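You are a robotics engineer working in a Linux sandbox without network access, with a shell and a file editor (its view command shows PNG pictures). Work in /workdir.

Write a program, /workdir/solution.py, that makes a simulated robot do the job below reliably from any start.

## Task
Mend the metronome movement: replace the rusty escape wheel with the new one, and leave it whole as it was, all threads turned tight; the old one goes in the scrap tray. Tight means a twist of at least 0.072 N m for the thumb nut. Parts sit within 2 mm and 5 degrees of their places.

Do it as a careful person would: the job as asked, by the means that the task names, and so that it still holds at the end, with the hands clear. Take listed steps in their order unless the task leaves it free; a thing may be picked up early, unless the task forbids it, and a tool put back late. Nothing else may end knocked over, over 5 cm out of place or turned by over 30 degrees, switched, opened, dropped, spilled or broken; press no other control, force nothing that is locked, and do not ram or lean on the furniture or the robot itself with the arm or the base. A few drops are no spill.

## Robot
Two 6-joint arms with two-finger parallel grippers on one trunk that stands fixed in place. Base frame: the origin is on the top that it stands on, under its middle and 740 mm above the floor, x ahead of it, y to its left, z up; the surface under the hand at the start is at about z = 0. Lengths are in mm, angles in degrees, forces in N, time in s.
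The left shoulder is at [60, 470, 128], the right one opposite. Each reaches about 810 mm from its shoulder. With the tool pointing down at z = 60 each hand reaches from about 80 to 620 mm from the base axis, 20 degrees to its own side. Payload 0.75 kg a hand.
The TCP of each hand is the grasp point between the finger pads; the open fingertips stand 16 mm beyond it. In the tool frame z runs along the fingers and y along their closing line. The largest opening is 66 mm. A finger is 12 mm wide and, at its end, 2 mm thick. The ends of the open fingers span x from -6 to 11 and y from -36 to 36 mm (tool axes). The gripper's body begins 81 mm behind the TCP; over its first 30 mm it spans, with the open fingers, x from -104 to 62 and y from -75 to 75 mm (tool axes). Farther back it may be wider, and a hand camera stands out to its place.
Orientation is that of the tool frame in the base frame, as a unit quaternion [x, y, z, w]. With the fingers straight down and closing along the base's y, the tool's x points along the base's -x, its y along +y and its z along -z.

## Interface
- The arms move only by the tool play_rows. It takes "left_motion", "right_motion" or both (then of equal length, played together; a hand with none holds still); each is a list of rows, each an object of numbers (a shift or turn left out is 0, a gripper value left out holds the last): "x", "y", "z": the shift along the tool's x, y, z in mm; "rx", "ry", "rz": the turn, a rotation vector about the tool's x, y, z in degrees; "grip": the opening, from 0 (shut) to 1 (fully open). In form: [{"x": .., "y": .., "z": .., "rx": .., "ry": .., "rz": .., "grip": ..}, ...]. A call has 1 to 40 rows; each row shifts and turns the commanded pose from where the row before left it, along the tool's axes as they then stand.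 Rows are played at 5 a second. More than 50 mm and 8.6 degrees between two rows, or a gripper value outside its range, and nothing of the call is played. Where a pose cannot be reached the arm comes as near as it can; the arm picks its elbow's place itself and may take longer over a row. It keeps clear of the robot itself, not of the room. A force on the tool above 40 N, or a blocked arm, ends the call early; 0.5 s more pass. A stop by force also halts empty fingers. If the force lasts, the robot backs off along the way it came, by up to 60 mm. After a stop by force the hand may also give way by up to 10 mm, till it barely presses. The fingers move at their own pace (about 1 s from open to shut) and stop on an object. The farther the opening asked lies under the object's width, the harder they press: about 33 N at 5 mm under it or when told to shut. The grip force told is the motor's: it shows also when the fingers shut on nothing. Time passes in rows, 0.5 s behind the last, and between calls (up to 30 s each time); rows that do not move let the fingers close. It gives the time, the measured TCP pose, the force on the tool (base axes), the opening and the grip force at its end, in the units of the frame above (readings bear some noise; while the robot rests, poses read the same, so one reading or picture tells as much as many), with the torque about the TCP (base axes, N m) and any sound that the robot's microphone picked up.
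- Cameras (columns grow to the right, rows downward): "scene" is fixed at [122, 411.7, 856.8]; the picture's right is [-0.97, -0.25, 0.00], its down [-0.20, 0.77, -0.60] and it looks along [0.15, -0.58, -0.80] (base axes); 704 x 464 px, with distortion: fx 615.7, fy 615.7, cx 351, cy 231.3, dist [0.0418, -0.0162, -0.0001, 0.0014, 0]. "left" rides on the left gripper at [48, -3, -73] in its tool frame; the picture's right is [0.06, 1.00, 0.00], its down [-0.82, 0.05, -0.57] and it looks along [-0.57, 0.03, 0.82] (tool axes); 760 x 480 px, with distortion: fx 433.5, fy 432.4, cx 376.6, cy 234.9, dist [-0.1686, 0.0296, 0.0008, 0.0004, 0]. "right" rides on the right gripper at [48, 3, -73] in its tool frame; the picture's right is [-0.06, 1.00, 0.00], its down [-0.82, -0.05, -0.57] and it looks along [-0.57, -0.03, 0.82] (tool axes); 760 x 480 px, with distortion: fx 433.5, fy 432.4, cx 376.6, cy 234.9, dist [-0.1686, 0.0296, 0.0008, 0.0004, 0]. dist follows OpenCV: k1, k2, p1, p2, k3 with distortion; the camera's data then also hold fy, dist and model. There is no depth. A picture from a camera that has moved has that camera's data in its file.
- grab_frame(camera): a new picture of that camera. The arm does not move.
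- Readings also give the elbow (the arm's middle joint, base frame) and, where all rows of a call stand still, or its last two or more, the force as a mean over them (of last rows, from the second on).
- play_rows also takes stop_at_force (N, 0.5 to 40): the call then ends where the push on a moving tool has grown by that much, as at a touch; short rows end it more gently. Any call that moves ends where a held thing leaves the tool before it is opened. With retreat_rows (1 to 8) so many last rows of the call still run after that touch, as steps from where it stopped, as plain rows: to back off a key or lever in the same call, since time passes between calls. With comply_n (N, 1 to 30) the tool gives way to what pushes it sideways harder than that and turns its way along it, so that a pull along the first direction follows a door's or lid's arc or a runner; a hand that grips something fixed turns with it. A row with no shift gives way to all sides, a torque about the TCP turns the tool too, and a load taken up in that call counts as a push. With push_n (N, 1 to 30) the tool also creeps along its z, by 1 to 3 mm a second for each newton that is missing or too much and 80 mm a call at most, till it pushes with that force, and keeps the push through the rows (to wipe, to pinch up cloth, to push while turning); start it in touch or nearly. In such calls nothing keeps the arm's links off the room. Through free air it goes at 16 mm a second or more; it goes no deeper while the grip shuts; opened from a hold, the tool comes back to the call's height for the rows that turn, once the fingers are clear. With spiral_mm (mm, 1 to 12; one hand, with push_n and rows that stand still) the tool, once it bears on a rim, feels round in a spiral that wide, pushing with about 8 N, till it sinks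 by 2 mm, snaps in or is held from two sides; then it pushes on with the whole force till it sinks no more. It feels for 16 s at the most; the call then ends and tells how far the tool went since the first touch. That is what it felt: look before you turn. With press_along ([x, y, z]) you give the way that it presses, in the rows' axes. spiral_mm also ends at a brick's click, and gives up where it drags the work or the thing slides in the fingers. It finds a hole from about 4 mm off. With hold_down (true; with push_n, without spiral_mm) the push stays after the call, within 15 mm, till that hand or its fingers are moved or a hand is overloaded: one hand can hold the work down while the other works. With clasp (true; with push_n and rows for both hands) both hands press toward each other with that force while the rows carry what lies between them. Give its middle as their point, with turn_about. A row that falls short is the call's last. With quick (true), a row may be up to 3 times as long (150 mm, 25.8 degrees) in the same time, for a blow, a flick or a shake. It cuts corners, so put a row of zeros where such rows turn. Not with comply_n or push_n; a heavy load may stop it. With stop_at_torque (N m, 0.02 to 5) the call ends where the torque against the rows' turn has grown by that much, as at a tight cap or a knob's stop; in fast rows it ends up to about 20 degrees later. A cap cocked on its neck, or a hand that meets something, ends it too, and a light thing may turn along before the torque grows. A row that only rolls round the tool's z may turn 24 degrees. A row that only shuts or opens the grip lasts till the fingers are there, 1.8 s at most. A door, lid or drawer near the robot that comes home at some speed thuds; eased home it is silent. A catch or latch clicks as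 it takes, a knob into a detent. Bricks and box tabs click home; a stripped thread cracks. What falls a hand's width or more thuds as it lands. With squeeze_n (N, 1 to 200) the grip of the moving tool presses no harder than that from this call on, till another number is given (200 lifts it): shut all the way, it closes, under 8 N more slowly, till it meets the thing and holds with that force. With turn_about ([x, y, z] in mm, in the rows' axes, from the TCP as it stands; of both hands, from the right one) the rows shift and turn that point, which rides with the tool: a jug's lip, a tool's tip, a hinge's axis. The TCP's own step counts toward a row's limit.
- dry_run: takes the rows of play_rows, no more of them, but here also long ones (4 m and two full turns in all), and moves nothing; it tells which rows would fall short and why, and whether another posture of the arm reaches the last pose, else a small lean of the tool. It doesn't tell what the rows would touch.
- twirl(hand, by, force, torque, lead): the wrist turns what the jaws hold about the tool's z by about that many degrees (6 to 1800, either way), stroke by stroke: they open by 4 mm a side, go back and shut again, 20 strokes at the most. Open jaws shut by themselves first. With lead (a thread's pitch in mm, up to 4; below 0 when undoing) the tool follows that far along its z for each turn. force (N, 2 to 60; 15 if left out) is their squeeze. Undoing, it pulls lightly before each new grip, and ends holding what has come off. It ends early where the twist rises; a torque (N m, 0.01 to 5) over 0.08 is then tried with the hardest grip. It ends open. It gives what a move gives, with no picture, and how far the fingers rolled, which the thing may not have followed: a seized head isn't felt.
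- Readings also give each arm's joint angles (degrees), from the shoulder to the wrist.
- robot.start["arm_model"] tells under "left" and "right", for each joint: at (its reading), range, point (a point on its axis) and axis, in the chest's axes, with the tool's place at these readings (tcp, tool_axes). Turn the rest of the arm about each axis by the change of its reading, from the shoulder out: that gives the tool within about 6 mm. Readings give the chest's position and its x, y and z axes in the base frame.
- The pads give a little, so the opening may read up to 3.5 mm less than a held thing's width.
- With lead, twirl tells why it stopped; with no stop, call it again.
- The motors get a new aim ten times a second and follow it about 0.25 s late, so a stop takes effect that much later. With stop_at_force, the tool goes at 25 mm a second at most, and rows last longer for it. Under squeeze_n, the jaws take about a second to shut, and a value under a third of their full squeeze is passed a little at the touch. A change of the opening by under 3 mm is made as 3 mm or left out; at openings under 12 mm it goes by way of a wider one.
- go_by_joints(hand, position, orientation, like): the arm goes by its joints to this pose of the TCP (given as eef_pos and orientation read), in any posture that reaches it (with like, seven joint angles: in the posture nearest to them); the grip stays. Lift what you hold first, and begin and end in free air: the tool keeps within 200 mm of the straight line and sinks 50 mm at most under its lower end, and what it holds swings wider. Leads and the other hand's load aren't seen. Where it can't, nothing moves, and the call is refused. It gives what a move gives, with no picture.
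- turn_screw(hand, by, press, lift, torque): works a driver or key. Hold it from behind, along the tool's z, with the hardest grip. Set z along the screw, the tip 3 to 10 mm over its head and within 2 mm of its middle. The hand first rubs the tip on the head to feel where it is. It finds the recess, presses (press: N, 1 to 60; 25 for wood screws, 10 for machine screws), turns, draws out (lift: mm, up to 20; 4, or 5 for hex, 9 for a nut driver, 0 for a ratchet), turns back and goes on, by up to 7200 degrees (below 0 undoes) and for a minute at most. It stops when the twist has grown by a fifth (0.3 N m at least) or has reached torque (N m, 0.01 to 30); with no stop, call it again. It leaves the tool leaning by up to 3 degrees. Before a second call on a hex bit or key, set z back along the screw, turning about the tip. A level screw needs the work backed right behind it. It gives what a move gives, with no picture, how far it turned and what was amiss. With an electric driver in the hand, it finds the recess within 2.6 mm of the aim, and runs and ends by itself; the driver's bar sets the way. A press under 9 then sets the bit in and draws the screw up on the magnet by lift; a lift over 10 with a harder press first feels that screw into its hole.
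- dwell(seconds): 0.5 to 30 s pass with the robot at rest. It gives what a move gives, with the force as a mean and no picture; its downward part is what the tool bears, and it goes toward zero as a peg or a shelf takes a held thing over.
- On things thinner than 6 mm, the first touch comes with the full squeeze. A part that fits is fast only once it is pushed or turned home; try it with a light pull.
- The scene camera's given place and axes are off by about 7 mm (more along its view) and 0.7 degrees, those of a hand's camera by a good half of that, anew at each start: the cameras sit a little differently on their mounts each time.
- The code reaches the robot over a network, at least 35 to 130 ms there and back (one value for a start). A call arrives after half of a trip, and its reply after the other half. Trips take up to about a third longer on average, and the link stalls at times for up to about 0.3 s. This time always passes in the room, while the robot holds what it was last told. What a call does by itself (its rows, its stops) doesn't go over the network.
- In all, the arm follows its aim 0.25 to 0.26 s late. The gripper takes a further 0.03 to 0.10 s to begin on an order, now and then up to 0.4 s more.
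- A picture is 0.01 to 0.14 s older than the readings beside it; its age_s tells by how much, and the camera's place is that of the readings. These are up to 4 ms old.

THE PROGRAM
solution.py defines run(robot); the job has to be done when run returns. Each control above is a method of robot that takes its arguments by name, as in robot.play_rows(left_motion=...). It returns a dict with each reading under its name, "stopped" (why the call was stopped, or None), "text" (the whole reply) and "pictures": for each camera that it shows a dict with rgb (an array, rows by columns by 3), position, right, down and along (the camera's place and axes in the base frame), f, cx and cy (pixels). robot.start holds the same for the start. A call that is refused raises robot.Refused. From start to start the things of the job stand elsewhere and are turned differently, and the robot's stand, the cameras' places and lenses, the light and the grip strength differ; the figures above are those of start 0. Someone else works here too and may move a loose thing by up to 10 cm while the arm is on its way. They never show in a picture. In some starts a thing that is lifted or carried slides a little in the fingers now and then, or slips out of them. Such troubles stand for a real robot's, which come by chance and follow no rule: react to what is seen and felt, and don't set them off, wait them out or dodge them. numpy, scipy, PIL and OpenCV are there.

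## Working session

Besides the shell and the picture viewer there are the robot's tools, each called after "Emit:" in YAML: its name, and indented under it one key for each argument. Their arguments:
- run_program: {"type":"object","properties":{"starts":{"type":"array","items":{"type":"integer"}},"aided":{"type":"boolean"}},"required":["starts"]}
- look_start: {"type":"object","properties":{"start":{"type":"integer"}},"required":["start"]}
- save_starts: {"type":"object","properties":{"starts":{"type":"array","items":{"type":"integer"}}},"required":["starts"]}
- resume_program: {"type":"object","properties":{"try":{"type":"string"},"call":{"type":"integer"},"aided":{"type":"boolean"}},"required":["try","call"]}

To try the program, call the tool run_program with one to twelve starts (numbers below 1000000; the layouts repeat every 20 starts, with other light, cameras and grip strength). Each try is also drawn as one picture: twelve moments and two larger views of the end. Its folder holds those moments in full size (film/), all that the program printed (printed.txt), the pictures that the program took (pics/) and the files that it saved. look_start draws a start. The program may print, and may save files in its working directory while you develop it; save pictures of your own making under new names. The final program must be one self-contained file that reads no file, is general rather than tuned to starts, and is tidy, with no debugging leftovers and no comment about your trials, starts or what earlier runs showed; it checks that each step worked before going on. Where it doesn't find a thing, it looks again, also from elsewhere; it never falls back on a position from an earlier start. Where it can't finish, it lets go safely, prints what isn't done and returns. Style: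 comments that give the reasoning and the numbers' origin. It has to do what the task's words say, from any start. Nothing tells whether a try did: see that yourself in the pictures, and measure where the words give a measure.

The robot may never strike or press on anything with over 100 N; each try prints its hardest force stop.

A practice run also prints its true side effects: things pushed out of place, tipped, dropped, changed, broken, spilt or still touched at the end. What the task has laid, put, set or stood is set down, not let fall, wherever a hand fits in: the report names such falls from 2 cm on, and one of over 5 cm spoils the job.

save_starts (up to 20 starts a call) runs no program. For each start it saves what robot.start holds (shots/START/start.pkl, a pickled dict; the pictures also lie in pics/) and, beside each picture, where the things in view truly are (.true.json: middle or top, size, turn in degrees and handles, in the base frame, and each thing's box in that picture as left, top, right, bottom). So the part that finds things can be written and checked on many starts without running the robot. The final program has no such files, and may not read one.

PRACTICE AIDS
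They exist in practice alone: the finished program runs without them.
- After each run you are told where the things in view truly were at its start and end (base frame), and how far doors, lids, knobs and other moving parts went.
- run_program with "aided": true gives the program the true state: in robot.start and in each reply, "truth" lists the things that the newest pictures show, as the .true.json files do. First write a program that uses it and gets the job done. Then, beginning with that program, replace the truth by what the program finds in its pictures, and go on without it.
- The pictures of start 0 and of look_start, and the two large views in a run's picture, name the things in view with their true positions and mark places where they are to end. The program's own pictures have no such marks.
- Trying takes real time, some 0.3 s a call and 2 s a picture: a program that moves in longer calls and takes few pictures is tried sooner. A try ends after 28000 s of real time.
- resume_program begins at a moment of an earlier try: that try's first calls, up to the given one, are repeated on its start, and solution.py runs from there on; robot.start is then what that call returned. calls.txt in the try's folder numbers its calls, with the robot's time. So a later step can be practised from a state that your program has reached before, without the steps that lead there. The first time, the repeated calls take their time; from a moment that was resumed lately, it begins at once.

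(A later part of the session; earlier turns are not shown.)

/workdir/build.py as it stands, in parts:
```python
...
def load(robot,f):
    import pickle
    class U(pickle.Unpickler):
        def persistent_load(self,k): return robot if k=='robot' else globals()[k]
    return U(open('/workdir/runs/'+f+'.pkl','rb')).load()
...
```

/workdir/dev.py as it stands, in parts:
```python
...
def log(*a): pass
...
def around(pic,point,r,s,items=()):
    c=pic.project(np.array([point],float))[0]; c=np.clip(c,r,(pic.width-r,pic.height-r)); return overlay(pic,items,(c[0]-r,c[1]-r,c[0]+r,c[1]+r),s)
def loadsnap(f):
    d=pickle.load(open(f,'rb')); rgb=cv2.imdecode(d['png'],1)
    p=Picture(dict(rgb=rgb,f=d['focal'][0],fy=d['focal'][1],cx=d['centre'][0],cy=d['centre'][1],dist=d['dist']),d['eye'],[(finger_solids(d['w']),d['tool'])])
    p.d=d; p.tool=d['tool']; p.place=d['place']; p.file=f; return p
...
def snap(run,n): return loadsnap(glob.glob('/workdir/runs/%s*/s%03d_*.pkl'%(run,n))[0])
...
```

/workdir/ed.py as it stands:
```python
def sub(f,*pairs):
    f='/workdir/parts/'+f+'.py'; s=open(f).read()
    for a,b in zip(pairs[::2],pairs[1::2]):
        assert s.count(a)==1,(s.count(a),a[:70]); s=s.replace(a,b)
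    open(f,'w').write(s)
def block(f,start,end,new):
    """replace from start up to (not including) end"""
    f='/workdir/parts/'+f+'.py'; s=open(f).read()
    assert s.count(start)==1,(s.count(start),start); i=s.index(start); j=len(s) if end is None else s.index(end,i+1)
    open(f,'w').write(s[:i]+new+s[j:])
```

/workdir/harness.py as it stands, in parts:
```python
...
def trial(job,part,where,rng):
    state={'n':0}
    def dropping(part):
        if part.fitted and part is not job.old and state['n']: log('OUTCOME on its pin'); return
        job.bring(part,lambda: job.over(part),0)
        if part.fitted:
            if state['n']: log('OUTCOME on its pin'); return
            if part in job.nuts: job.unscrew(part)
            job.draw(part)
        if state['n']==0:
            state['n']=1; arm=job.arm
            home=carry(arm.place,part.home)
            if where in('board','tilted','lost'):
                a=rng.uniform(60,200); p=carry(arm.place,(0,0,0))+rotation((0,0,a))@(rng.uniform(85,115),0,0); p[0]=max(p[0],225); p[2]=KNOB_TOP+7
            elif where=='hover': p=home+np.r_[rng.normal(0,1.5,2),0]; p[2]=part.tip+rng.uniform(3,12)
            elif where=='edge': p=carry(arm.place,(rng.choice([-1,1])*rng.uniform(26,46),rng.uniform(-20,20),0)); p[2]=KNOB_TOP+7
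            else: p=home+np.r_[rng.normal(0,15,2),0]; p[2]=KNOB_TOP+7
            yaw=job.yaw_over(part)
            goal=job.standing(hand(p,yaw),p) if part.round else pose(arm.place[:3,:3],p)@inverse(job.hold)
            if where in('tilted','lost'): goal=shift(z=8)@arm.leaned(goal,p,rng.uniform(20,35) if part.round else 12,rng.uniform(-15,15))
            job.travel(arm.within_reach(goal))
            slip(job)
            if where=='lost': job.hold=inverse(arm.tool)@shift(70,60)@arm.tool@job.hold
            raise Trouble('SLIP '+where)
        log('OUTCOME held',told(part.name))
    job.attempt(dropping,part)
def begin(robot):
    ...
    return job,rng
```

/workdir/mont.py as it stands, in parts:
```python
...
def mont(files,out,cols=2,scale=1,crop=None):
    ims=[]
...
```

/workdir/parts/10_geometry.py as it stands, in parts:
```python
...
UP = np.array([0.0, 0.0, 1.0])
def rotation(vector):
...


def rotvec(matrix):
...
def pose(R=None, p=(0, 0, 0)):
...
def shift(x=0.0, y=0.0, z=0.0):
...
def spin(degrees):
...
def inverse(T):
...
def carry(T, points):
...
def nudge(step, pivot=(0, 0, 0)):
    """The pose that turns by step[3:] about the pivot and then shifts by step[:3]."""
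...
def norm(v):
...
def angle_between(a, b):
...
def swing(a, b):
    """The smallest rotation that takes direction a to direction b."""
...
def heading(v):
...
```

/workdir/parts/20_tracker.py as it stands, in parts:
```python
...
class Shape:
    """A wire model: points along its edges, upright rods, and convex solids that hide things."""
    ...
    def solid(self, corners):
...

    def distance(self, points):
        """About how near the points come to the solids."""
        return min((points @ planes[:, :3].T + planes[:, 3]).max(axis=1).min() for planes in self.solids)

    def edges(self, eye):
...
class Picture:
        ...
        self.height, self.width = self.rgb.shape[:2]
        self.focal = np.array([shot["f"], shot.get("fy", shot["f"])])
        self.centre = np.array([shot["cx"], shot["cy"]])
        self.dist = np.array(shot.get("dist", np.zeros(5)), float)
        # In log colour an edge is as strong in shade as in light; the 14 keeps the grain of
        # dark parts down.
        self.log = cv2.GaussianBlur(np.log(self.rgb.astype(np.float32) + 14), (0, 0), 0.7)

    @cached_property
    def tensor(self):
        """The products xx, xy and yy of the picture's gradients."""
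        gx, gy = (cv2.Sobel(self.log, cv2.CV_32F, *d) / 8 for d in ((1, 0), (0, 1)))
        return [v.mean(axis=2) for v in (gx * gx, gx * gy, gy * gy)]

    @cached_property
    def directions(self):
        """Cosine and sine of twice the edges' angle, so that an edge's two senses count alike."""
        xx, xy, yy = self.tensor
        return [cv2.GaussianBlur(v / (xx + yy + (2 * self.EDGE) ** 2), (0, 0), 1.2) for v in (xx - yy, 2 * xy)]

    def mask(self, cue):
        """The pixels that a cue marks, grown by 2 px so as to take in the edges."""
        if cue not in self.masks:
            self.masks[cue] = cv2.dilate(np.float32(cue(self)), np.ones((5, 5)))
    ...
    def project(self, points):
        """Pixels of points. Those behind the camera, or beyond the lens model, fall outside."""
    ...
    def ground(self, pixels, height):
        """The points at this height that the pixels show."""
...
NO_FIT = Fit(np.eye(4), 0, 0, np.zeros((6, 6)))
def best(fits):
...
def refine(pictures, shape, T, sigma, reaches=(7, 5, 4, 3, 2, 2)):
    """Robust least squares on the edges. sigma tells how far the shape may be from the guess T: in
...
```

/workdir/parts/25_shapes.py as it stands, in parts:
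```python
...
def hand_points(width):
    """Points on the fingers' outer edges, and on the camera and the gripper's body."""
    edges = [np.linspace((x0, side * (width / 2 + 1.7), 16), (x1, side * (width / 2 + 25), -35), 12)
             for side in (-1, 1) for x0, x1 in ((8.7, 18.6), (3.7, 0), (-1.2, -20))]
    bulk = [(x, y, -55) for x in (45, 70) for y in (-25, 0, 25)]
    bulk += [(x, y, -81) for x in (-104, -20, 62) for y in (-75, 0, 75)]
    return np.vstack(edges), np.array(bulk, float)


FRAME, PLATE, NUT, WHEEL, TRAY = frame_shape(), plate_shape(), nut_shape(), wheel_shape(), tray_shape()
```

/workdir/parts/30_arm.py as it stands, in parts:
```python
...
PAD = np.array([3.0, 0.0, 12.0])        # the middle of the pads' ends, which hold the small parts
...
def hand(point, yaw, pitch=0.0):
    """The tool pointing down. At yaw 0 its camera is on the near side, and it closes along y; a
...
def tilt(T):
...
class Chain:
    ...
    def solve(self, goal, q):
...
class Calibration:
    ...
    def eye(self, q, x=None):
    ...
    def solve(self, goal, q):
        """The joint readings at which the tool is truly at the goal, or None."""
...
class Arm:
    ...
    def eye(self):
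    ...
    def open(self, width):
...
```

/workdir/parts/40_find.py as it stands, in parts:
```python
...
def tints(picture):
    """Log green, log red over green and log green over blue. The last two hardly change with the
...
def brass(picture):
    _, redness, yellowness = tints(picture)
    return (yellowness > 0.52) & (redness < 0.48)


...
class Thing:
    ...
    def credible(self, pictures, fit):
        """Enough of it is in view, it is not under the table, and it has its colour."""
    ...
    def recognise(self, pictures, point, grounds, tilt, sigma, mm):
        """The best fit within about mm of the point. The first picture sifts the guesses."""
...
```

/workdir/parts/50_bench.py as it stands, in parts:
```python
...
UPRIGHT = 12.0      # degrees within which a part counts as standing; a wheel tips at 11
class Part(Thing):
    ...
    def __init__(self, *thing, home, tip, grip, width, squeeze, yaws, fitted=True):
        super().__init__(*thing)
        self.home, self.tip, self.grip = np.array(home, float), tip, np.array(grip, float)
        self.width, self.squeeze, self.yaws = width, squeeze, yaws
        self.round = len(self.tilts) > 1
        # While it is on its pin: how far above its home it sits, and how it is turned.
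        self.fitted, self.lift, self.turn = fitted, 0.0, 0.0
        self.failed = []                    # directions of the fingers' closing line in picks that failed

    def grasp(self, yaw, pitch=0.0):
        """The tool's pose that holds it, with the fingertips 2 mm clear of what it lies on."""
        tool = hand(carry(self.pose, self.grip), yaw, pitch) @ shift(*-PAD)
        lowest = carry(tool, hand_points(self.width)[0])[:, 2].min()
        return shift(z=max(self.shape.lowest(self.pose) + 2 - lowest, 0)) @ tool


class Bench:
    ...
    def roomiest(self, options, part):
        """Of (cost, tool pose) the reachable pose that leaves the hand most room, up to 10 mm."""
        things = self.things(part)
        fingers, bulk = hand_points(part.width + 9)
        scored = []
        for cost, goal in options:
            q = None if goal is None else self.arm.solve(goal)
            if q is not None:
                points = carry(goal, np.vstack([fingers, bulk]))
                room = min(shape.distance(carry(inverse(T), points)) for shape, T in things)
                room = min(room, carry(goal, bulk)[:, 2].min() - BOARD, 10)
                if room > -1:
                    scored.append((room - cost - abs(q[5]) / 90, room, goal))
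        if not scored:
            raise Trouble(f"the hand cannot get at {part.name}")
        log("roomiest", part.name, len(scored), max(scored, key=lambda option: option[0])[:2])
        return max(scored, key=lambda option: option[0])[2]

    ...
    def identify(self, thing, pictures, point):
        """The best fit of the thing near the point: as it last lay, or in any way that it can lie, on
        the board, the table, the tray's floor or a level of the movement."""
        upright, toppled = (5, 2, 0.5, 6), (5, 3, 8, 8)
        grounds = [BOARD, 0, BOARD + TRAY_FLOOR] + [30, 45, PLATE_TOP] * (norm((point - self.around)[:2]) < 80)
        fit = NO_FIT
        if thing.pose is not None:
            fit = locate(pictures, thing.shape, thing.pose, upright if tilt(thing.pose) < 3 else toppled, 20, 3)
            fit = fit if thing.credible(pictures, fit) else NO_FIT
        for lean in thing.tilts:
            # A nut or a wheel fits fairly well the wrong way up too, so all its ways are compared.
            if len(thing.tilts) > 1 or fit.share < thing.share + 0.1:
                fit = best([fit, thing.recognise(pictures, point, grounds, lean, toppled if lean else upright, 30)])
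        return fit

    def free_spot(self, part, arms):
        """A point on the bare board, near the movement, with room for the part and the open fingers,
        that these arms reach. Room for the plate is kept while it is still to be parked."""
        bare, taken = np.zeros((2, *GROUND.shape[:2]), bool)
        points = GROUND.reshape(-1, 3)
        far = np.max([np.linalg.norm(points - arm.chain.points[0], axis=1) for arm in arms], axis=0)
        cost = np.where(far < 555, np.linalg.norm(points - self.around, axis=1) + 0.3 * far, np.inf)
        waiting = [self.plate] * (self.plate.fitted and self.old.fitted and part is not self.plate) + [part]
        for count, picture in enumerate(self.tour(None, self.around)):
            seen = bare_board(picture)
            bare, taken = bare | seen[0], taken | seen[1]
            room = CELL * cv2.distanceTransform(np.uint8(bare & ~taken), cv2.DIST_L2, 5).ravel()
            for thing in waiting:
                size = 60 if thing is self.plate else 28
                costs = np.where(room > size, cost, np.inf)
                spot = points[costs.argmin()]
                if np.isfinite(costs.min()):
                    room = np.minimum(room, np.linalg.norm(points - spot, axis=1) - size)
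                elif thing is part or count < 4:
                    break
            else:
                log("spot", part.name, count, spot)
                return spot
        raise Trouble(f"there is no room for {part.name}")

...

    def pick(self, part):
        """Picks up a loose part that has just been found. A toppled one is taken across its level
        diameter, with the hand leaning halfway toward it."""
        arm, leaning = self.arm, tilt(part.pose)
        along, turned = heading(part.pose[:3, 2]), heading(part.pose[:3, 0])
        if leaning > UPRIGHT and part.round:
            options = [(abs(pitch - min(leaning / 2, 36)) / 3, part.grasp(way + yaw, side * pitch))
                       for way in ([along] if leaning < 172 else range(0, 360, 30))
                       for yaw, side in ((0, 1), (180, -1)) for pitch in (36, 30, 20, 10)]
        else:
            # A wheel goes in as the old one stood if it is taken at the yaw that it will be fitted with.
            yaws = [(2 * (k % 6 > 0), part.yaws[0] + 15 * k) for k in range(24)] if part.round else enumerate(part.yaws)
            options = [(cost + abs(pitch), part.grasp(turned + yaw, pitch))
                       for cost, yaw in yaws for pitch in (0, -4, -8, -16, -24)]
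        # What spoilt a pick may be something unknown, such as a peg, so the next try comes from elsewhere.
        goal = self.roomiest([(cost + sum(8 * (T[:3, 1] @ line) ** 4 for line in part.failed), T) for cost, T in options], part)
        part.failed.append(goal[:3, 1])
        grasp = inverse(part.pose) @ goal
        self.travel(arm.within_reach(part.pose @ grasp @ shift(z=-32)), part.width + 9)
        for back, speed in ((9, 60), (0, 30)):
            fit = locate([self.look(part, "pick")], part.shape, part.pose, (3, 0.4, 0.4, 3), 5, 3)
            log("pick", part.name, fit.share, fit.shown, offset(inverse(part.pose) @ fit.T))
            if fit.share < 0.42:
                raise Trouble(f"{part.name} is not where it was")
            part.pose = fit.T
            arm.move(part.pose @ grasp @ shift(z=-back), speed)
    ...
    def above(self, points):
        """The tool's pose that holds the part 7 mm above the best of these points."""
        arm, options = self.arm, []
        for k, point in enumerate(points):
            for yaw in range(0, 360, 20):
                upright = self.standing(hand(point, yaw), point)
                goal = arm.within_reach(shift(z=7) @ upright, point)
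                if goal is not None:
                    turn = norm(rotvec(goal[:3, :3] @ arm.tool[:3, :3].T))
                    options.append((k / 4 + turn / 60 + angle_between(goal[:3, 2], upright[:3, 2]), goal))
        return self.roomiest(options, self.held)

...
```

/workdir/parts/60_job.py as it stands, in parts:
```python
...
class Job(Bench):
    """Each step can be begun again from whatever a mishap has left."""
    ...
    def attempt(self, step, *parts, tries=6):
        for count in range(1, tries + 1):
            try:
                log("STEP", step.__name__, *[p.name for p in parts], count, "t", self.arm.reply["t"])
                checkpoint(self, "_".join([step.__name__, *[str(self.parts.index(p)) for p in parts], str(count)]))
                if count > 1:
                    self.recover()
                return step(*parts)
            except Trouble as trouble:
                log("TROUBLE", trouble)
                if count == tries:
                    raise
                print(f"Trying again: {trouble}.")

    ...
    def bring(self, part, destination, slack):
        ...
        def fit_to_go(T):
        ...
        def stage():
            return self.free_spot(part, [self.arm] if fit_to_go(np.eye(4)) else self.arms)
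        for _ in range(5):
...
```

```bash
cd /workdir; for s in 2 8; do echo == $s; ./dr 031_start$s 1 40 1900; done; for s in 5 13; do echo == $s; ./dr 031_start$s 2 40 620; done
```

```text
== 2
ex n 3 [223.6 98.5 22.2] 0.8 166 [222.7 99.3 12.5] 0.0 0.0 0.9;True [([221, 98, 19], 0, -146), ];pick 0.7;pick 0.7
SLIP n 3 at [-3.1 91.7 89.7];tilted;ex n 3 [293.5 166.4 22.5] 0.7 223 [317.0 146.8 23.8] 179.4 -0.0 1.0;True [([316, 145, 19], 180, -159), ];spot n 3 1 [224. 96. 13.];pick 0.6;pick 0.6;ex n 3 [226.1 110.6 19.1 ] 0.7 180 [223.1 98. 19.6] 93.5 -100.6 1.0;True [([223, 102, 20], 90, 170), ];spot n 3 1 [274. 168. 13.];pick 0.7;pick 0.6;ex n 3 [269.0 169.4 24.1] 0.6 165 [271.2 169.6 12.7] 0.0 0.0 0.9;True [([270, 168, 19], 0, -112), ];pick 0.7;pick 0.7;OUTCOME held [([270, 168, 19], 0, -112), ]
SLIP n 3 at [-28.4 13.5 79.3];edge;ex n 3 [273.3 84.6 24. ] 0.4 134 [273.6 107.3 69.4] 97.7 -159.9 1.0;False [([196, 145, 20], 90, -164), ];ex n 3 [276. -64. 13.] 0.0 0 [0. 0. 0.] 0.0 0.0 0.0;False [([196, 145, 20], 90, -164), ];ex n 3 [196. 144. 13.] 0.6 173 [198.3 140.1 21.6] 103.0 -78.8 1.0;True [([196, 145, 20], 90, -164), ];spot n 3 1 [224. 96. 13.];pick 0.4;pick 0.4;ex n 3 [224.1 101.4 24.8] 0.8 167 [222.6 95.6 13.2] 0.0 0.0 1.0;True [([221, 94, 19], 0, -168), ];pick 0.7;pick 0.7;OUTCOME held [([221, 94, 19], 0, -167), ]
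SLIP n 3 at [20.5 91.0 90.9];lost;ex n 3 [388.5 226.7 22.1 ] 0.0 0 [0. 0. 0.] 0.0 0.0 0.0;False [([338, 184, 19], 180, -3), ];ex n 3 [340. 184. 13.] 0.6 222 [339.4 185.5 24.2] 179.0 -100.0 1.0;True [([338, 184, 19], 180, -3), ];spot n 3 1 [224. 96. 13.];pick 0.6;pick 0.6;ex n 3 [233.1 92.4 19.6] 0.6 184 [222.4 99.8 19.2] 84.4 -38.6 1.0;True [([225, 95, 20], 90, 50), ];spot n 3 1 [280. 168. 13.];pick 0.5;pick 0.3;TROUBLE n 3 is not where it was;ex n 3 [233.3 92.9 20.3] 0.6 178 [222.1 100. 20.4] 85.4 -39.0 1.0;True [([225, 95, 20], 90, 50), ];spot n 3 1 [286. 168. 13.];pick 0.5;pick 0.5;TROUBLE something is in the hand's way;ex n 3 [234.3 90.6 21.3 ] 0.6 177 [222.3 100.1 20.4] 86.1 -38.6 1.0;True [([225, 95, 20], 90, 50), ];spot n 3 1 [284. 168. 13.];pick 0.5;pick 0.5;TROUBLE stopped in row 9 (left hand): the force on the tool passed its limit at 40 N (the readings are from after the stop); the commanded pose is now the measured one;ex n 3 [231.7 91.9 21.1] 0.6 181 [222.2 100.0 20.2] 85.8 -39.7 1.0;True [([280, 108, 66], 0, -90), ([225, 95, 20], 90, 50), ];spot n 3 1 [290. 168. 13.];pick 0.9;pick 0.9;TROUBLE something is in the hand's way;ex n 3 [239.7 86.3 21] 0.6 176 [222.4 99.8 19.9] 87.9 -39.7 1.0;True [([280, 108, 66], 0, -90), ([225, 95, 20], 90, 50), ([282, 31, 66], 0, -90)];spot n 3 1 [286. 168. 13.];pick 0.6;pick 0.6;TROUBLE stopped in row 8 (left hand): the force on the tool passed its limit at 40 N (the readings are from after the stop); the commanded pose is now the measured one;

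== 8
ex n 1 [217.9 35.8 23.3] 0.8 166 [218.2 36.2 12.7] 0.0 0.0 1.0;True [([224, 43, 19], 0, -54)];pick 0.7;pick 0.7
SLIP n 1 at [-67.2 53.3 89.7];tilted;ex n 1 [224.9 70.5 23.2] 0.7 224 [239.6 41.9 24.1] 178.5 -139.9 1.0;True [([245, 49, 19], 180, 82)];spot n 1 1 [278. 108. 13.];pick 0.6;pick 0.8;ex n 1 [267.3 106.4 19.9] 0.7 186 [279.7 105.8 19.9] 90.1 2.5 1.0;True [([278, 113, 20], 90, 91)];spot n 1 1 [218. 38. 13.];pick 0.5;pick 0.7;ex n 1 [221.3 35.5 25.4] 0.7 166 [220. 38.1 13.2] 0.0 -0.0 1.0;True [([226, 45, 19], 0, -106)];pick 0.7;pick 0.7;OUTCOME held [([226, 45, 19], 1, -113)]
SLIP n 1 at [26.4 5.5 80.1];edge;ex n 1 [320.0 15.4 24. ] 0.5 143 [314.1 56.5 68.7 ] 89.5 -76.2 0.9;False [([419, 30, 20], 90, -134)];ex n 1 [266. -124. 13.] 0.0 0 [0. 0. 0.] 0.0 0.0 0.0;False [([419, 30, 20], 90, -134)];ex n 1 [364. 150. 13.] 0.0 0 [0. 0. 0.] 0.0 0.0 0.0;False [([419, 30, 20], 90, -134)];False [([419, 30, 20], 90, -134)];ex n 1 [240. 150. 13.] 0.0 0 [0. 0. 0.] 0.0 0.0 0.0;False [([419, 30, 20], 90, -134)];ex n 1 [296. 222. 13.] 0.0 0 [0. 0. 0.] 0.0 0.0 0.0;False [([419, 30, 20], 90, -134)];ex n 1 [298. 150. 13.] 0.0 0 [0. 0. 0.] 0.0 0.0 0.0;False [([419, 30, 20], 90, -134)];False [([419, 30, 20], 90, -134)];False [([419, 30, 20], 90, -134)];ex n 1 [416. 18. 13.] 0.6 167 [409.7 23.0 18.5] 79.4 -45.5 1.0;True [([419, 30, 20], 90, -134)];spot n 1 1 [218. 36. 13.];TROUBLE the hand cannot get at n 1;ex n 1 [417.3 15.4 20.5] 0.6 168 [409.9 23.5 18.9] 81.5 -44.7 1.0;True [([419, 30, 20], 90, -134)];spot n 1 1 [218. 38. 13.];TROUBLE the hand cannot get at n 1;ex n 1 [417.6 15.8 20.5] 0.6 168 [410.3 23.4 17.9] 78.8 -44.9 1.0;True [([419, 30, 20], 90, -134)];spot n 1 1 [218. 36. 13.];TROUBLE the hand cannot get at n 1;ex n 1 [417.7 15.6 20] 0.6 170 [410.6 23.5 16.9] 77.6 -45.0 1.0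;True [([419, 30, 20], 90, -134)];spot n 1 1 [218. 36. 13.];TROUBLE the hand cannot get at n 1;ex n 1 [418. 15.6 19.3] 0.6 175 [410.9 23.6 17] 77.3 -45.1 1.0;True [([419, 30, 20], 90, -134)];spot n 1 1 [218. 36. 13.];TROUBLE the hand cannot get at n 1;

== 5
SLIP new at [-82.0 58.3 77.8];board;ex new [221.7 131.8 33.8 ] 0.6 621 [222.1 132.1 13.3] 0.4 96.6 0.9;True [([218, 130, 25], 0, 6)];pick 0.6;pick 0.7;OUTCOME held [([218, 130, 25], 0, 6)]
SLIP new at [1.4 -17.8 73.1];hover;ex new [306.5 56.4 33.8 ] 0.4 592 [290.9 86.9 64] 63.1 20.5 0.7;False [([202, 110, 21], 67, 134)];ex new [206. 116. 13.] 0.6 615 [208.0 100.9 16.7] 67.3 136.2 0.9;True [([202, 110, 21], 67, 134)];spot new 0 [330. 170. 13.];pick 0.6;pick 0.6;ex new [327.7 174.1 35.7] 0.7 624 [329.0 171. 12.3] 3.0 120.4 0.9;True [([324, 168, 25], 0, 120)];pick 0.6;pick 0.6;OUTCOME held [([324, 168, 25], 0, 120)]
SLIP new at [-77.7 49.0 88.1];tilted;ex new [220.8 130.7 31.5] 0.0 0 [0. 0. 0.] 0.0 0.0 0.0;False [([156, 186, 8], 67, 112)];ex new [154. 188. 13.] 0.6 579 [170.4 188.5 3.2] 67.1 -111.4 0.9;True [([156, 186, 8], 67, 112)];spot new 0 [330. 170. 13.];pick 0.6;pick 0.6;ex new [326.8 166.5 32.3] 0.6 621 [326.7 166.1 12.4] 0.1 76.2 0.9;True [([323, 162, 25], 0, 166)];pick 0.6;pick 0.6;OUTCOME held [([323, 162, 25], 0, 166)]
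SLIP new at [3.9 -5.2 82.1];over;ex new [309.0 67.1 33.8 ] 0.3 617 [303.9 58.9 51.6 ] 75.8 -99.9 0.9;False [([377, 55, 21], 67, 145)];ex new [382. 52. 13.] 0.6 599 [392.9 60.4 15.1] 67.4 -91.7 0.8;True [([377, 55, 21], 67, 145)];spot new 0 [330. 170. 13.];pick 0.6;pick 0.6;ex new [326.4 169.7 32.4] 0.7 622 [326.1 168.5 12.7] 0.2 19.0 0.9;True [([322, 164, 25], 0, -162)];pick 0.6;pick 0.6;OUTCOME held [([322, 165, 25], 0, -161)]
SLIP new at [8.1 -18.6 70.7];hover;ex new [312.5 54.9 33.8 ] 0.4 407 [293.9 69.4 68.7] 165.0 -141.3 0.9;False [([332, 59, 40], 72, 109)];ex new [364. 46. 13.] 0.5 613 [325.9 66.4 37.5] 71.7 55.2 0.8;True [([332, 59, 40], 72, 109)];spot new 0 [330. 170. 13.];pick 0.5;pick 0.5;ex new [337.7 170.3 34.7] 0.5 487 [336.1 174.2 16.5] 68.2 66.8 0.8;True [([343, 165, 21], 67, 124)];spot new 0 [390. 74. 13.];pick 0.6;pick 0.6;ex new [389.2 74.9 34.1 ] 0.6 617 [391.5 73.4 11.9] 0.1 10.9 0.9;True [([386, 69, 25], 0, 100)];pick 0.6;pick 0.7;OUTCOME held [([386, 70, 25], 0, 100)];rest new [0.3 -1.2 -1.3];ex pl [364.1 275.2 14.
SLIP pl at [0.2 105.0 80.3];board;ex pl [305.3 177.8 14.9 ] 0.4 965 [307.4 180.9 14.8] 0.6 0.3 0.7;False [([305, 177, 30], 14, -89)];ex pl [316. 190. 13.] 0.3 955 [309.4 181.5 21.3] 0.6 0.5 0.7;False [([305, 177, 30], 14, -89)];ex pl [318. 148. 13.] 0.4 843 [307.6 180.8 15] 0.7 0.4 0.8;False [([305, 177, 30], 14, -89)];ex pl [312. 218. 13.] 0.4 998 [307.2 181.1 15.5] 0.5 1.4 0.7;False [([305, 177, 30], 14, -89)];ex pl [316. 198. 13.] 0.3 900 [311.3 178.7 15.2] 0.7 -0.1 0.7;False [([305, 177, 30], 14, -89)];ex pl [318. 152. 13.] 0.3 824 [311.1 174.8 16.7] 0.6 0.4 0.8;False [([305, 177, 30], 14, -89)];TROUBLE pl is

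== 13
SLIP new at [-9.6 92.5 82];board;ex new [288.1 169.4 33.8 ] 0.7 623 [288.4 168.2 12.6] 0.1 89.7 0.9;True [([291, 161, 25], 0, 88)];pick 0.7;pick 0.7;OUTCOME held [([291, 162, 25], 2, 92)]
SLIP new at [3.9 -15.6 73];hover;ex new [302.7 61.5 33.8 ] 0.4 442 [288.0 71.7 68.8] 160.4 138.4 0.9;False [([376, 66, 25], 180, -169)];ex new [376. 74. 13.] 0.7 603 [375.4 74.3 37] 179.4 101.4 0.8;True [([376, 66, 25], 180, -169)];spot new 0 [326. 174. 13.];pick 0.7;pick 0.7;ex new [344.5 178.7 23.3] 0.6 557 [315.6 178.6 15.2] 67.1 38.6 0.8;True [([329, 171, 21], 67, 38)];spot new 0 [386. 88. 13.];pick 0.7;pick 0.7;ex new [384.1 91.0 33.3] 0.7 628 [383.8 91.0 12.9] 0.1 47.9 0.9;True [([385, 82, 25], 0, -43)];pick 0.7;pick 0.7;OUTCOME held [([386, 81, 27], 1, -43)]
SLIP new at [-74.5 -7.8 87.2];tilted;ex new [223.0 76.1 32] 0.7 583 [217.8 76.2 14.9] 66.1 -177.7 0.8;True [([217, 81, 21], 67, -121)];spot new 0 [326. 174. 13.];pick 0.6;pick 0.7;ex new [325.1 176.4 34] 0.7 633 [326.3 173.8 12.5 ] 2.4 168.2 0.9;True [([328, 167, 25], 0, -103)];pick 0.6;pick 0.7;OUTCOME held [([328, 167, 25], 0, -103)]
SLIP new at [24.5 -27.5 81.7];over;ex new [324.6 48.8 33.8 ] 0.7 613 [323.5 49.6 32.7] 0.0 89.4 0.9;True [([324, 42, 45], 0, -92)];pick 0.7;pick 0.7;OUTCOME held [([324, 42, 45], 0, -92)]
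SLIP new at [5.6 -18.3 73.2];hover;ex new [305.4 58.1 33.8 ] 0.4 428 [287.1 73.7 68.7] 163.3 -145.0 0.9;False [([380, 59, 21], 67, -97)];ex new [380. 64. 13.] 0.7 615 [390.5 66.9 15.1] 66.8 174.2 0.8;True [([380, 59, 21], 67, -97)];spot new 0 [326. 174. 13.];pick 0.7;pick 0.7;ex new [321.4 171.1 34] 0.7 635 [324.3 171.3 12.6] 4.3 -161.4 0.9;True [([325, 165, 25], 0, -73)];pick 0.6;pick 0.6;OUTCOME held [([326, 165, 25], 0, -73)];rest new [0.1 0.1 0.2];ex pl [356.2 280.5 15.6] 0.8 1075 [355.7 280.7 13.2] 1.0 0.3 0.9;True [([360, 272, 21], 0, -91)];pick 0.8;pick 0.8
SLIP pl at [-48.9 75.1 79.8];board;ex pl [249.5 150.3 14.9 ] 0.4 801 [250.9 151.4 18.1] 0.8 -3.8 0.7;False [([251, 147, 34], 15, -97)];ex pl [258. 174. 13.] 0.0 0 [0. 0. 0.] 0.0 0.0 0.0;False [([251, 147, 34], 15, -97)];ex pl [246. 160. 13.] 0.4 772 [252.8 145.7 14.7] 0.8 -3.1 0.7;False [([251, 147, 34], 15, -97)];ex pl [234. 138. 13.] 0.4 765 [254.6 147.3 9.7] 1.0 -2.9 0.8;False [([251, 147, 34], 15, -97)];ex pl [266. 188. 13.] 0.3 788 [249.6 148.6 18] 0.2 -11.5 0.8;False [([251, 147, 34], 15, -97)];TROUBLE pl is not to be found;ex pl [249.5 142.9 14.9 ] 0.4 790 [252.1 145.2 15.5] 0.0 -3.7 0.7;False [([251, 147,
```

```bash
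cd /workdir && grep -n -B14 -A1 "something is in the hand" runs/031_start2/log.txt | head -17 | cut -c1-140; grep -E "^(roomiest|snap .* pick)" runs/031_start2/log.txt | tail -12 | tr '\n' ';' | sed -E 's/np.float64//g; s/([0-9]\.[0-9])[0-9]+/\1/g'; ls runs/031_start2/film; cat > v.py <<'E'
from dev import *
ps=[loadsnap(f) for f in sorted(glob.glob('runs/031_start2/s*_pick.pkl'))[-8:]]
for p in ps[1::2]:
    T=p.tool; print(T[:3,3],'z',T[:3,2],'x',T[:3,0],p.d['q'].round())
fs=sorted(glob.glob('runs/031_start2/film/*'))
mont([p.rgb[...,::-1] for p in ps[1:4:2]]+fs[-3:-1],'v.png',2,0.75)
E
python v.py
```

```text
570-snap 100 pick
571-pick thumb nut 3 0.506 30 [ 0.32  0.76  4.35  0.79  0.01 -0.06]
572-play left 6 t 791.6 pos [236.15  82.04  51.01] w 22.8 
573-snap 101 pick
574-pick thumb nut 3 0.555 35 [ 0.01  0.06  0.02  1.55  0.   -0.12]
575-play left 8 t 794.1 pos [230.26  84.    45.57] w 22.8 
576-play left 3 t 795.3 pos [229.97  84.26  45.16] w 22.6 
577-play left 3 t 796.5 pos [229.54  84.15  44.75] w 22.6 
578-play left 3 t 797.9 pos [229.03  84.7   44.28] w 22.6 
579-play left 3 t 799.1 pos [228.88  84.56  44.1 ] w 22.8 
580-play left 3 t 800.3 pos [228.88  84.56  44.1 ] w 22.8 
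581-play left 3 t 801.6 pos [228.85  84.54  44.06] w 22.8 
582-play left 3 t 802.8 pos [228.85  84.55  43.97] w 22.8 
583-play left 3 t 804.0 pos [228.82  84.59  43.98] w 22.8 
584:TROUBLE something is in the hand's way
585-STEP dropping thumb nut 3 4 t 804.0
--
roomiest thumb nut 3 8 ((-8.1), (1.6));snap 100 pick;snap 101 pick;roomiest thumb nut 3 8 ((-15.7), (0.4));snap 107 pick;snap 108 pick;roomiest thumb nut 3 8 ((-23.7), (1.9));snap 114 pick;snap 115 pick;roomiest thumb nut 3 8 ((-32.3), (-0.2));snap 121 pick;snap 122 pick;00_0s.png
01_47s.png
02_75s.png
03_125s.png
04_163s.png
05_234s.png
06_294s.png
07_406s.png
08_506s.png
09_707s.png
10_830s.png
11_959s.png
[236.15  82.04  51.01] z [-0.44  0.36 -0.82] x [ 0.63 -0.52 -0.57] [  60.   43.   66.   13.  105. -159.]
[239.44  78.85  52.76] z [-0.46  0.33 -0.83] x [-0.66  0.5   0.56] [ 59.  43.  65.  14. 104.  22.]
[241.2   77.69  54.25] z [-0.45  0.35 -0.82] x [ 0.65 -0.5  -0.57] [  60.   44.   63.   13.  106. -157.]
[238.5   78.27  52.3 ] z [-0.45  0.34 -0.83] x [-0.64  0.52  0.56] [ 60.  43.  65.  13. 105.  21.]
```

View /workdir/v.png

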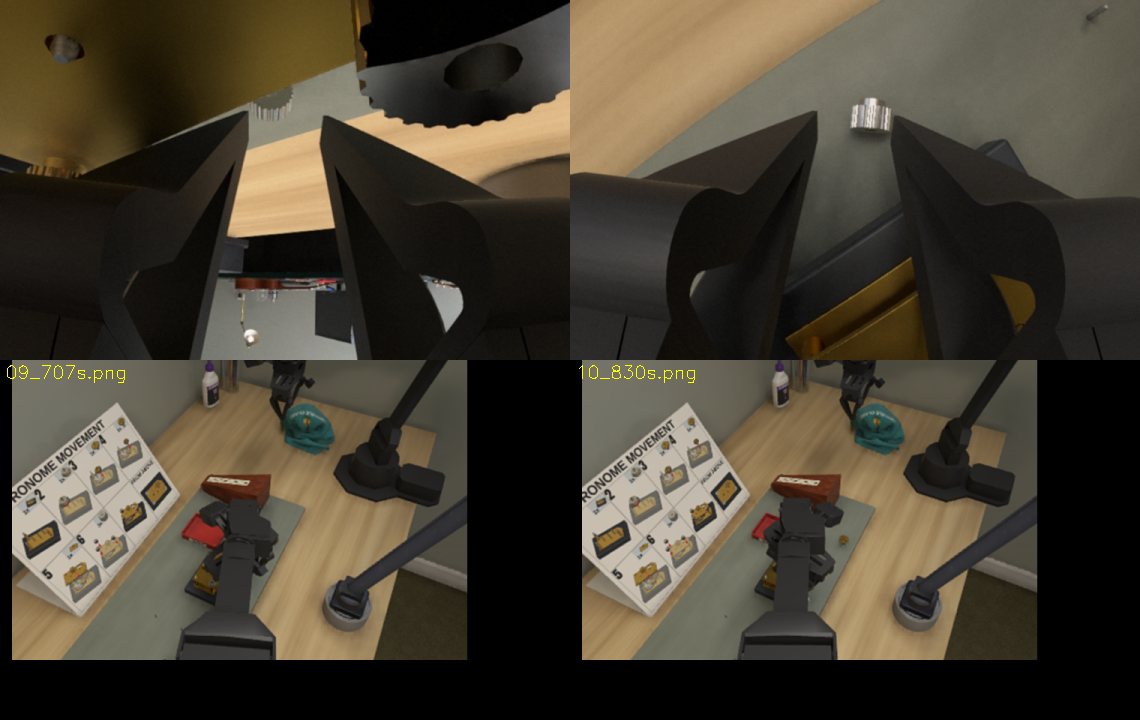

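```bash
cd /workdir && python - <<'E'
from ed import *
sub('20_tracker','''    def distance(self, points):
        """About how near the points come to the solids."""
        return min((points @ planes[:, :3].T + planes[:, 3]).max(axis=1).min() for planes in self.solids)
''','''    @cached_property
    def hull(self):
        return Shape().solid(self.corners)

    def distance(self, points):
        """About how near the points come to the solids."""
        return min((points @ planes[:, :3].T + planes[:, 3]).max(axis=1).min() for planes in self.solids)
''')
sub('25_shapes','''    bulk = [(x, y, -55) for x in (45, 70) for y in (-25, 0, 25)]
    bulk += [(x, y, -81) for x in (-104, -20, 62) for y in (-75, 0, 75)]
''','''    bulk = [(x, y, -55) for x in (-25, 0, 25, 45, 70) for y in (-25, 0, 25)]
    bulk += [(x, y, -81) for x in np.linspace(-104, 62, 8) for y in range(-75, 76, 25)]
''')
sub('50_bench','''                points = carry(goal, np.vstack([fingers, bulk]))
                room = min(shape.distance(carry(inverse(T), points)) for shape, T in things)
''','''                room = min(min(shape.distance(carry(inverse(T) @ goal, fingers)),
                               shape.hull.distance(carry(inverse(T) @ goal, bulk)) - 4) for shape, T in things)
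''',
'''    def grasp(self, yaw, pitch=0.0):
        """The tool's pose that holds it, with the fingertips 2 mm clear of what it lies on."""
        tool = hand(carry(self.pose, self.grip), yaw, pitch) @ shift(*-PAD)
''','''    def grasp(self, yaw, pitch=0.0, lean=(0, 0, 0)):
        """The tool's pose that holds it, with the fingertips 2 mm clear of what it lies on. lean is a
        rotation vector that turns the hand about the grip."""
        point = carry(self.pose, self.grip)
        tool = nudge(np.r_[0, 0, 0, lean], point) @ hand(point, yaw, pitch) @ shift(*-PAD)
''',
"        self.failed = []                    # directions of the fingers' closing line in picks that failed","        self.failed = []                    # the tool's poses in picks that failed")
block('50_bench','    def pick(self, part):','        grasp = inverse(part.pose) @ goal','''    def grasps(self, part):
        """The costs and tool poses of the ways to take a loose part."""
        axis, leaning, turned = part.pose[:3, 2], tilt(part.pose), heading(part.pose[:3, 0])
        if not part.round:                  # square to the plate's knob, even if it lies aslant
            return [(cost + abs(pitch), part.grasp(turned + yaw, pitch, rotvec(swing(UP, axis))))
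                    for cost, yaw in enumerate(part.yaws) for pitch in (0, -4, 4, -8, 8, -16, 16, -24)]
        if leaning < UPRIGHT:               # best so that a wheel goes in turned as the old one was
            return [(2 * (k % 6 > 0) - pitch, part.grasp(turned + part.yaws[0] + 15 * k, pitch))
                    for k in range(24) for pitch in (0, -4, -8, -16, -24)]
        # A toppled part is taken across a diameter, best the level one, with the hand leaning halfway
        # toward its axis: the other half is made up in setting it down.
        return [(abs(pitch - min(leaning / 2, 36)) / 3 + abs(roll) / 2, part.grasp(way + yaw, side * pitch, roll * axis))
                for way in ([heading(axis)] if leaning < 172 else range(0, 360, 30))
                for yaw, side in ((0, 1), (180, -1)) for pitch in (36, 30, 20, 10, 0, -12, -24)
                for roll in ((0, -10, 10, -20, 20) if 45 < leaning < 135 else (0,))]

    def pick(self, part):
        """Picks up a loose part that has just been found."""
        def likeness(T):
            return sum((T[:3, 1] @ other[:3, 1]) ** 4 * (T[:3, 2] @ other[:3, 2]) ** 20 for other in part.failed)
        arm = self.arm
        # What spoilt a pick may be something unknown, such as a peg, so the next try comes from elsewhere.
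        goal = self.roomiest([(cost + 8 * likeness(T), T) for cost, T in self.grasps(part)], part)
        part.failed.append(goal)
''')
sub('50_bench','''                    options.append((k / 4 + turn / 60 + angle_between(goal[:3, 2], upright[:3, 2]), goal))
''','''                    cost = k / 4 + turn / 60 + angle_between(goal[:3, 2], upright[:3, 2])
                    if tilt(goal @ self.hold) > 30:     # it will lie, and be taken again from the other side
                        cost += 8 * (arm.solve(nudge((0, 0, 0, 0, 0, 180), point) @ goal) is None)
                    options.append((cost, goal))
''',
'''    def free_spot(self, part, arms):
        """A point on the bare board, near the movement, with room for the part and the open fingers,
        that these arms reach. Room for the plate is kept while it is still to be parked."""''',
'''    def free_spot(self, part, arms, away=0):
        """A point on the bare board, about this far away from the movement, with room for the part and
        the open fingers, that these arms reach. Room for the plate is kept while it is still to be parked."""''',
'np.linalg.norm(points - self.around, axis=1) + 0.3 * far','np.abs(np.linalg.norm(points - self.around, axis=1) - away) + 0.3 * far',
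'''                fit = best([fit, thing.recognise(pictures, point, grounds, lean, toppled if lean else upright, 30)])
        return fit
''','''                fit = best([fit, thing.recognise(pictures, point, grounds, lean, toppled if lean else upright, 30)])
        if thing is self.plate and fit.shown and fit.share < 0.72:
            fit = best([fit, thing.aslant(pictures, fit.T, toppled)])
        return fit
''')
sub('60_job','''            return self.free_spot(part, [self.arm] if fit_to_go(np.eye(4)) else self.arms)''',
'''            # A leaning hand needs some 170 mm of room beside the movement.
            return self.free_spot(part, [self.arm] if fit_to_go(np.eye(4)) else self.arms, 170)''')
open('parts/40_find.py','a').write('''
    def aslant(self, pictures, T, sigma):
        """The best fit of a flat thing that rests on something else, from a poor fit T that has it level."""
        first, middle = pictures[0], carry(T, self.shape.pivot)
        starts = [shift(*first.ground(first.project(middle[None]), height)[0] - middle)
                  @ nudge(np.r_[0, 0, 0, rotation((0, 0, way)) @ (lean, 0, 0)], middle) @ T @ spin(turn)
                  for height in range(20, 81, 12) for way in range(0, 360, 45) for lean in (10, 26) for turn in (0, 180)]
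        fits = [refine([first], self.shape, start, sigma, (14, 9, 6, 3)) for start in starts]
        fits = [refine(pictures, self.shape, fit.T, sigma, (12, 9, 7, 5, 4, 3, 2, 2))
                for fit in sorted(fits, key=lambda fit: -fit.score)[:12]]
        return best([fit for fit in fits if self.credible(pictures, fit)] + [NO_FIT])
''')
E
cat > t6.py <<'E'
# replays the plate's examine pairs after a drop
from dev import *
import re
class R: pass
r=R(); r.start=pickle.load(open('shots/4/start.pkl','rb')); j=Job(r)
for run in sys.argv[1:]:
    ns=[]; k=0; on=False
    for l in open(f'runs/{run}/log.txt'):
        m=re.match(r'snap (\d+) examine',l)
        if m: ns.append(int(m[1]))
        if l.startswith('SLIP the front'): on=True
        if l.startswith('examined'):
            if on and k<5 and 'front' in l:
                k+=1; pt=np.array(re.findall(r'\[(.*?)\]',l)[0].split(),float)
                ps=[snap(run,n) for n in ns]; t=j.plate; t.pose=None; j.around=carry(ps[0].place,FRAME.pivot)
                for p in ps: p.blockers+=[(FRAME,p.place)]
                t0=time.time(); f=j.identify(t,ps,pt)
                print(run,ns,f'{f.share:.2f}/{f.shown}',f.T[:3,3].round(),f't{tilt(f.T):.0f} h{heading(f.T[:3,0]):.0f}',round(time.time()-t0),'s')
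                if k==1: cv2.imwrite(f'v_{run}.png',np.hstack([around(p,pt,150,1.5,[(PLATE,f.T)]) for p in ps]))
            ns=[]
E
(python t6.py 031_start5 > a.txt & python t6.py 031_start13 > b.txt; wait); cat a.txt b.txt; python mont.py v.png 1 1 - v_031_start5.png v_031_start13.png; rm v_031*
```

```text
031_start5 [169, 170] 0.78/1052 [308. 181.  21.] t15 h2 10 s
031_start5 [172, 173] 0.77/1098 [308. 182.  21.] t15 h2 10 s
031_start5 [183, 184] 0.77/926 [308. 181.  21.] t14 h2 11 s
031_start5 [197, 198] 0.75/1094 [308. 181.  21.] t15 h2 8 s
031_start5 [207, 208] 0.76/933 [312. 175.  20.] t14 h1 9 s
031_start13 [155, 156] 0.90/1009 [250. 152.  26.] t15 h-4 10 s
031_start13 [158, 159] 0.00/0 [0. 0. 0.] t0 h0 5 s
031_start13 [191, 192] 0.83/1117 [251. 145.  26.] t15 h-5 8 s
031_start13 [196, 197] 0.85/1118 [251. 145.  26.] t15 h-5 8 s
031_start13 [205, 206] 0.85/983 [251. 145.  27.] t15 h-5 8 s
```

View /workdir/v.png

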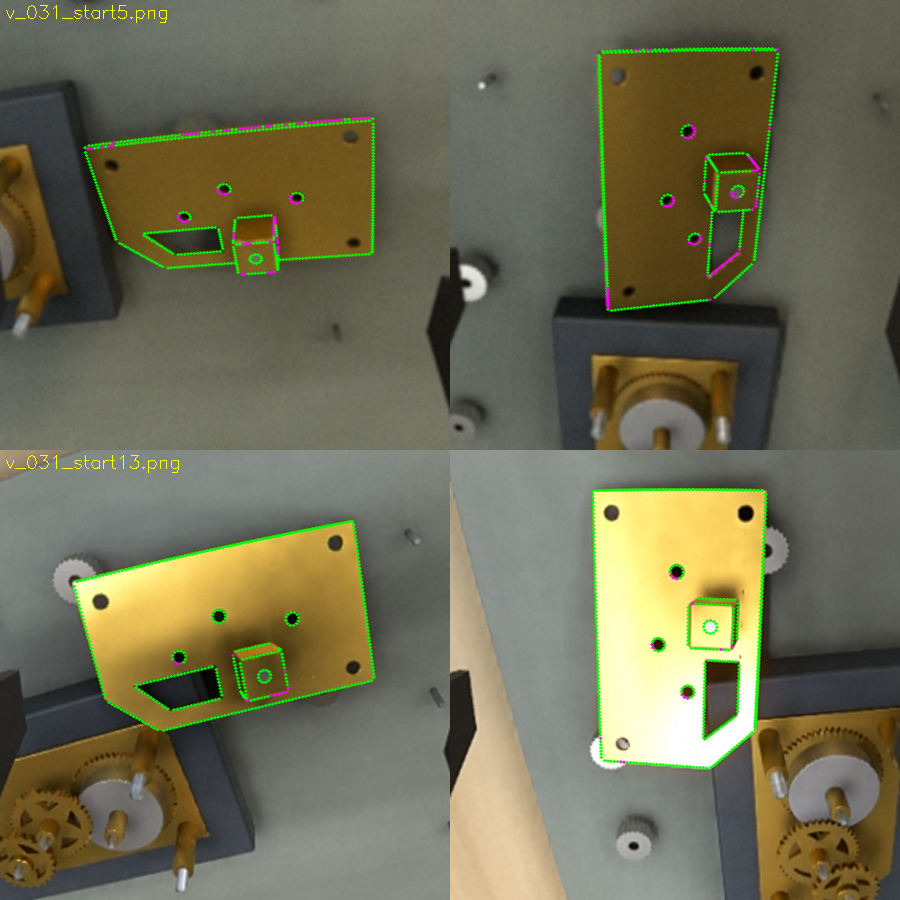

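```bash
cd /workdir && python - <<'E'
from ed import *
sub('40_find','''    _, redness, yellowness = tints(picture)
    return (yellowness > 0.52) & (redness < 0.48)
''','''    """Where it mirrors a lamp, brass is as bright as the camera can tell."""
    _, redness, yellowness = tints(picture)
    return (yellowness > 0.52) & (redness < 0.48) | (picture.rgb[..., :2].min(axis=2) > 235)
''')
E
cat > v.py <<'E'
from dev import *
ims=[]
for run,n in (('031_start13',156),('029_start29',80),('031_start13',158),('031_start13',159)):
    p=snap(run,n)
    a=p.rgb[...,::-1].copy(); b=a.copy(); b[p.mask(brass)>0]=(0,255,0)
    ims+=[a,b]
mont(ims,'v.png',4,0.45)
E
python v.py
cat > h1.py <<'E'
def run(robot):
    job,rng=begin(robot)
    x=[t['centre'][0] for t in robot.start['truth'] if t['name']=='new wheel'][0]
    try:
        job.attempt(job.prepare)
        if round(x) in (215,203,243):
            nut=job.nuts[int(rng.integers(3))]
            job.attempt(job.set_aside,nut)
            for where in ('edge','tilted','edge','hover','edge','over','edge','hover'): trial(job,nut,where,rng)
            job.attempt(job.refit,nut)
        else:
            for part in job.nuts[::-1]: job.attempt(job.set_aside,part)
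            for where in ('hover','board','over','hover','edge','over','hover','tilted'): trial(job,job.plate,where,rng)
            job.attempt(job.set_aside,job.plate)
            for where in ('hover','over','hover','over'): trial(job,job.old,where,rng)
            job.attempt(job.scrap)
    except Trouble as t: print('gave up',t)
E
sed -i 's/if count == tries:/if count == tries:/' parts/60_job.py; sed -i 's/job.attempt(dropping,part)/job.attempt(dropping,part,tries=4)/' harness.py; python build.py harness.py h1.py
```

```text
(no output)
```

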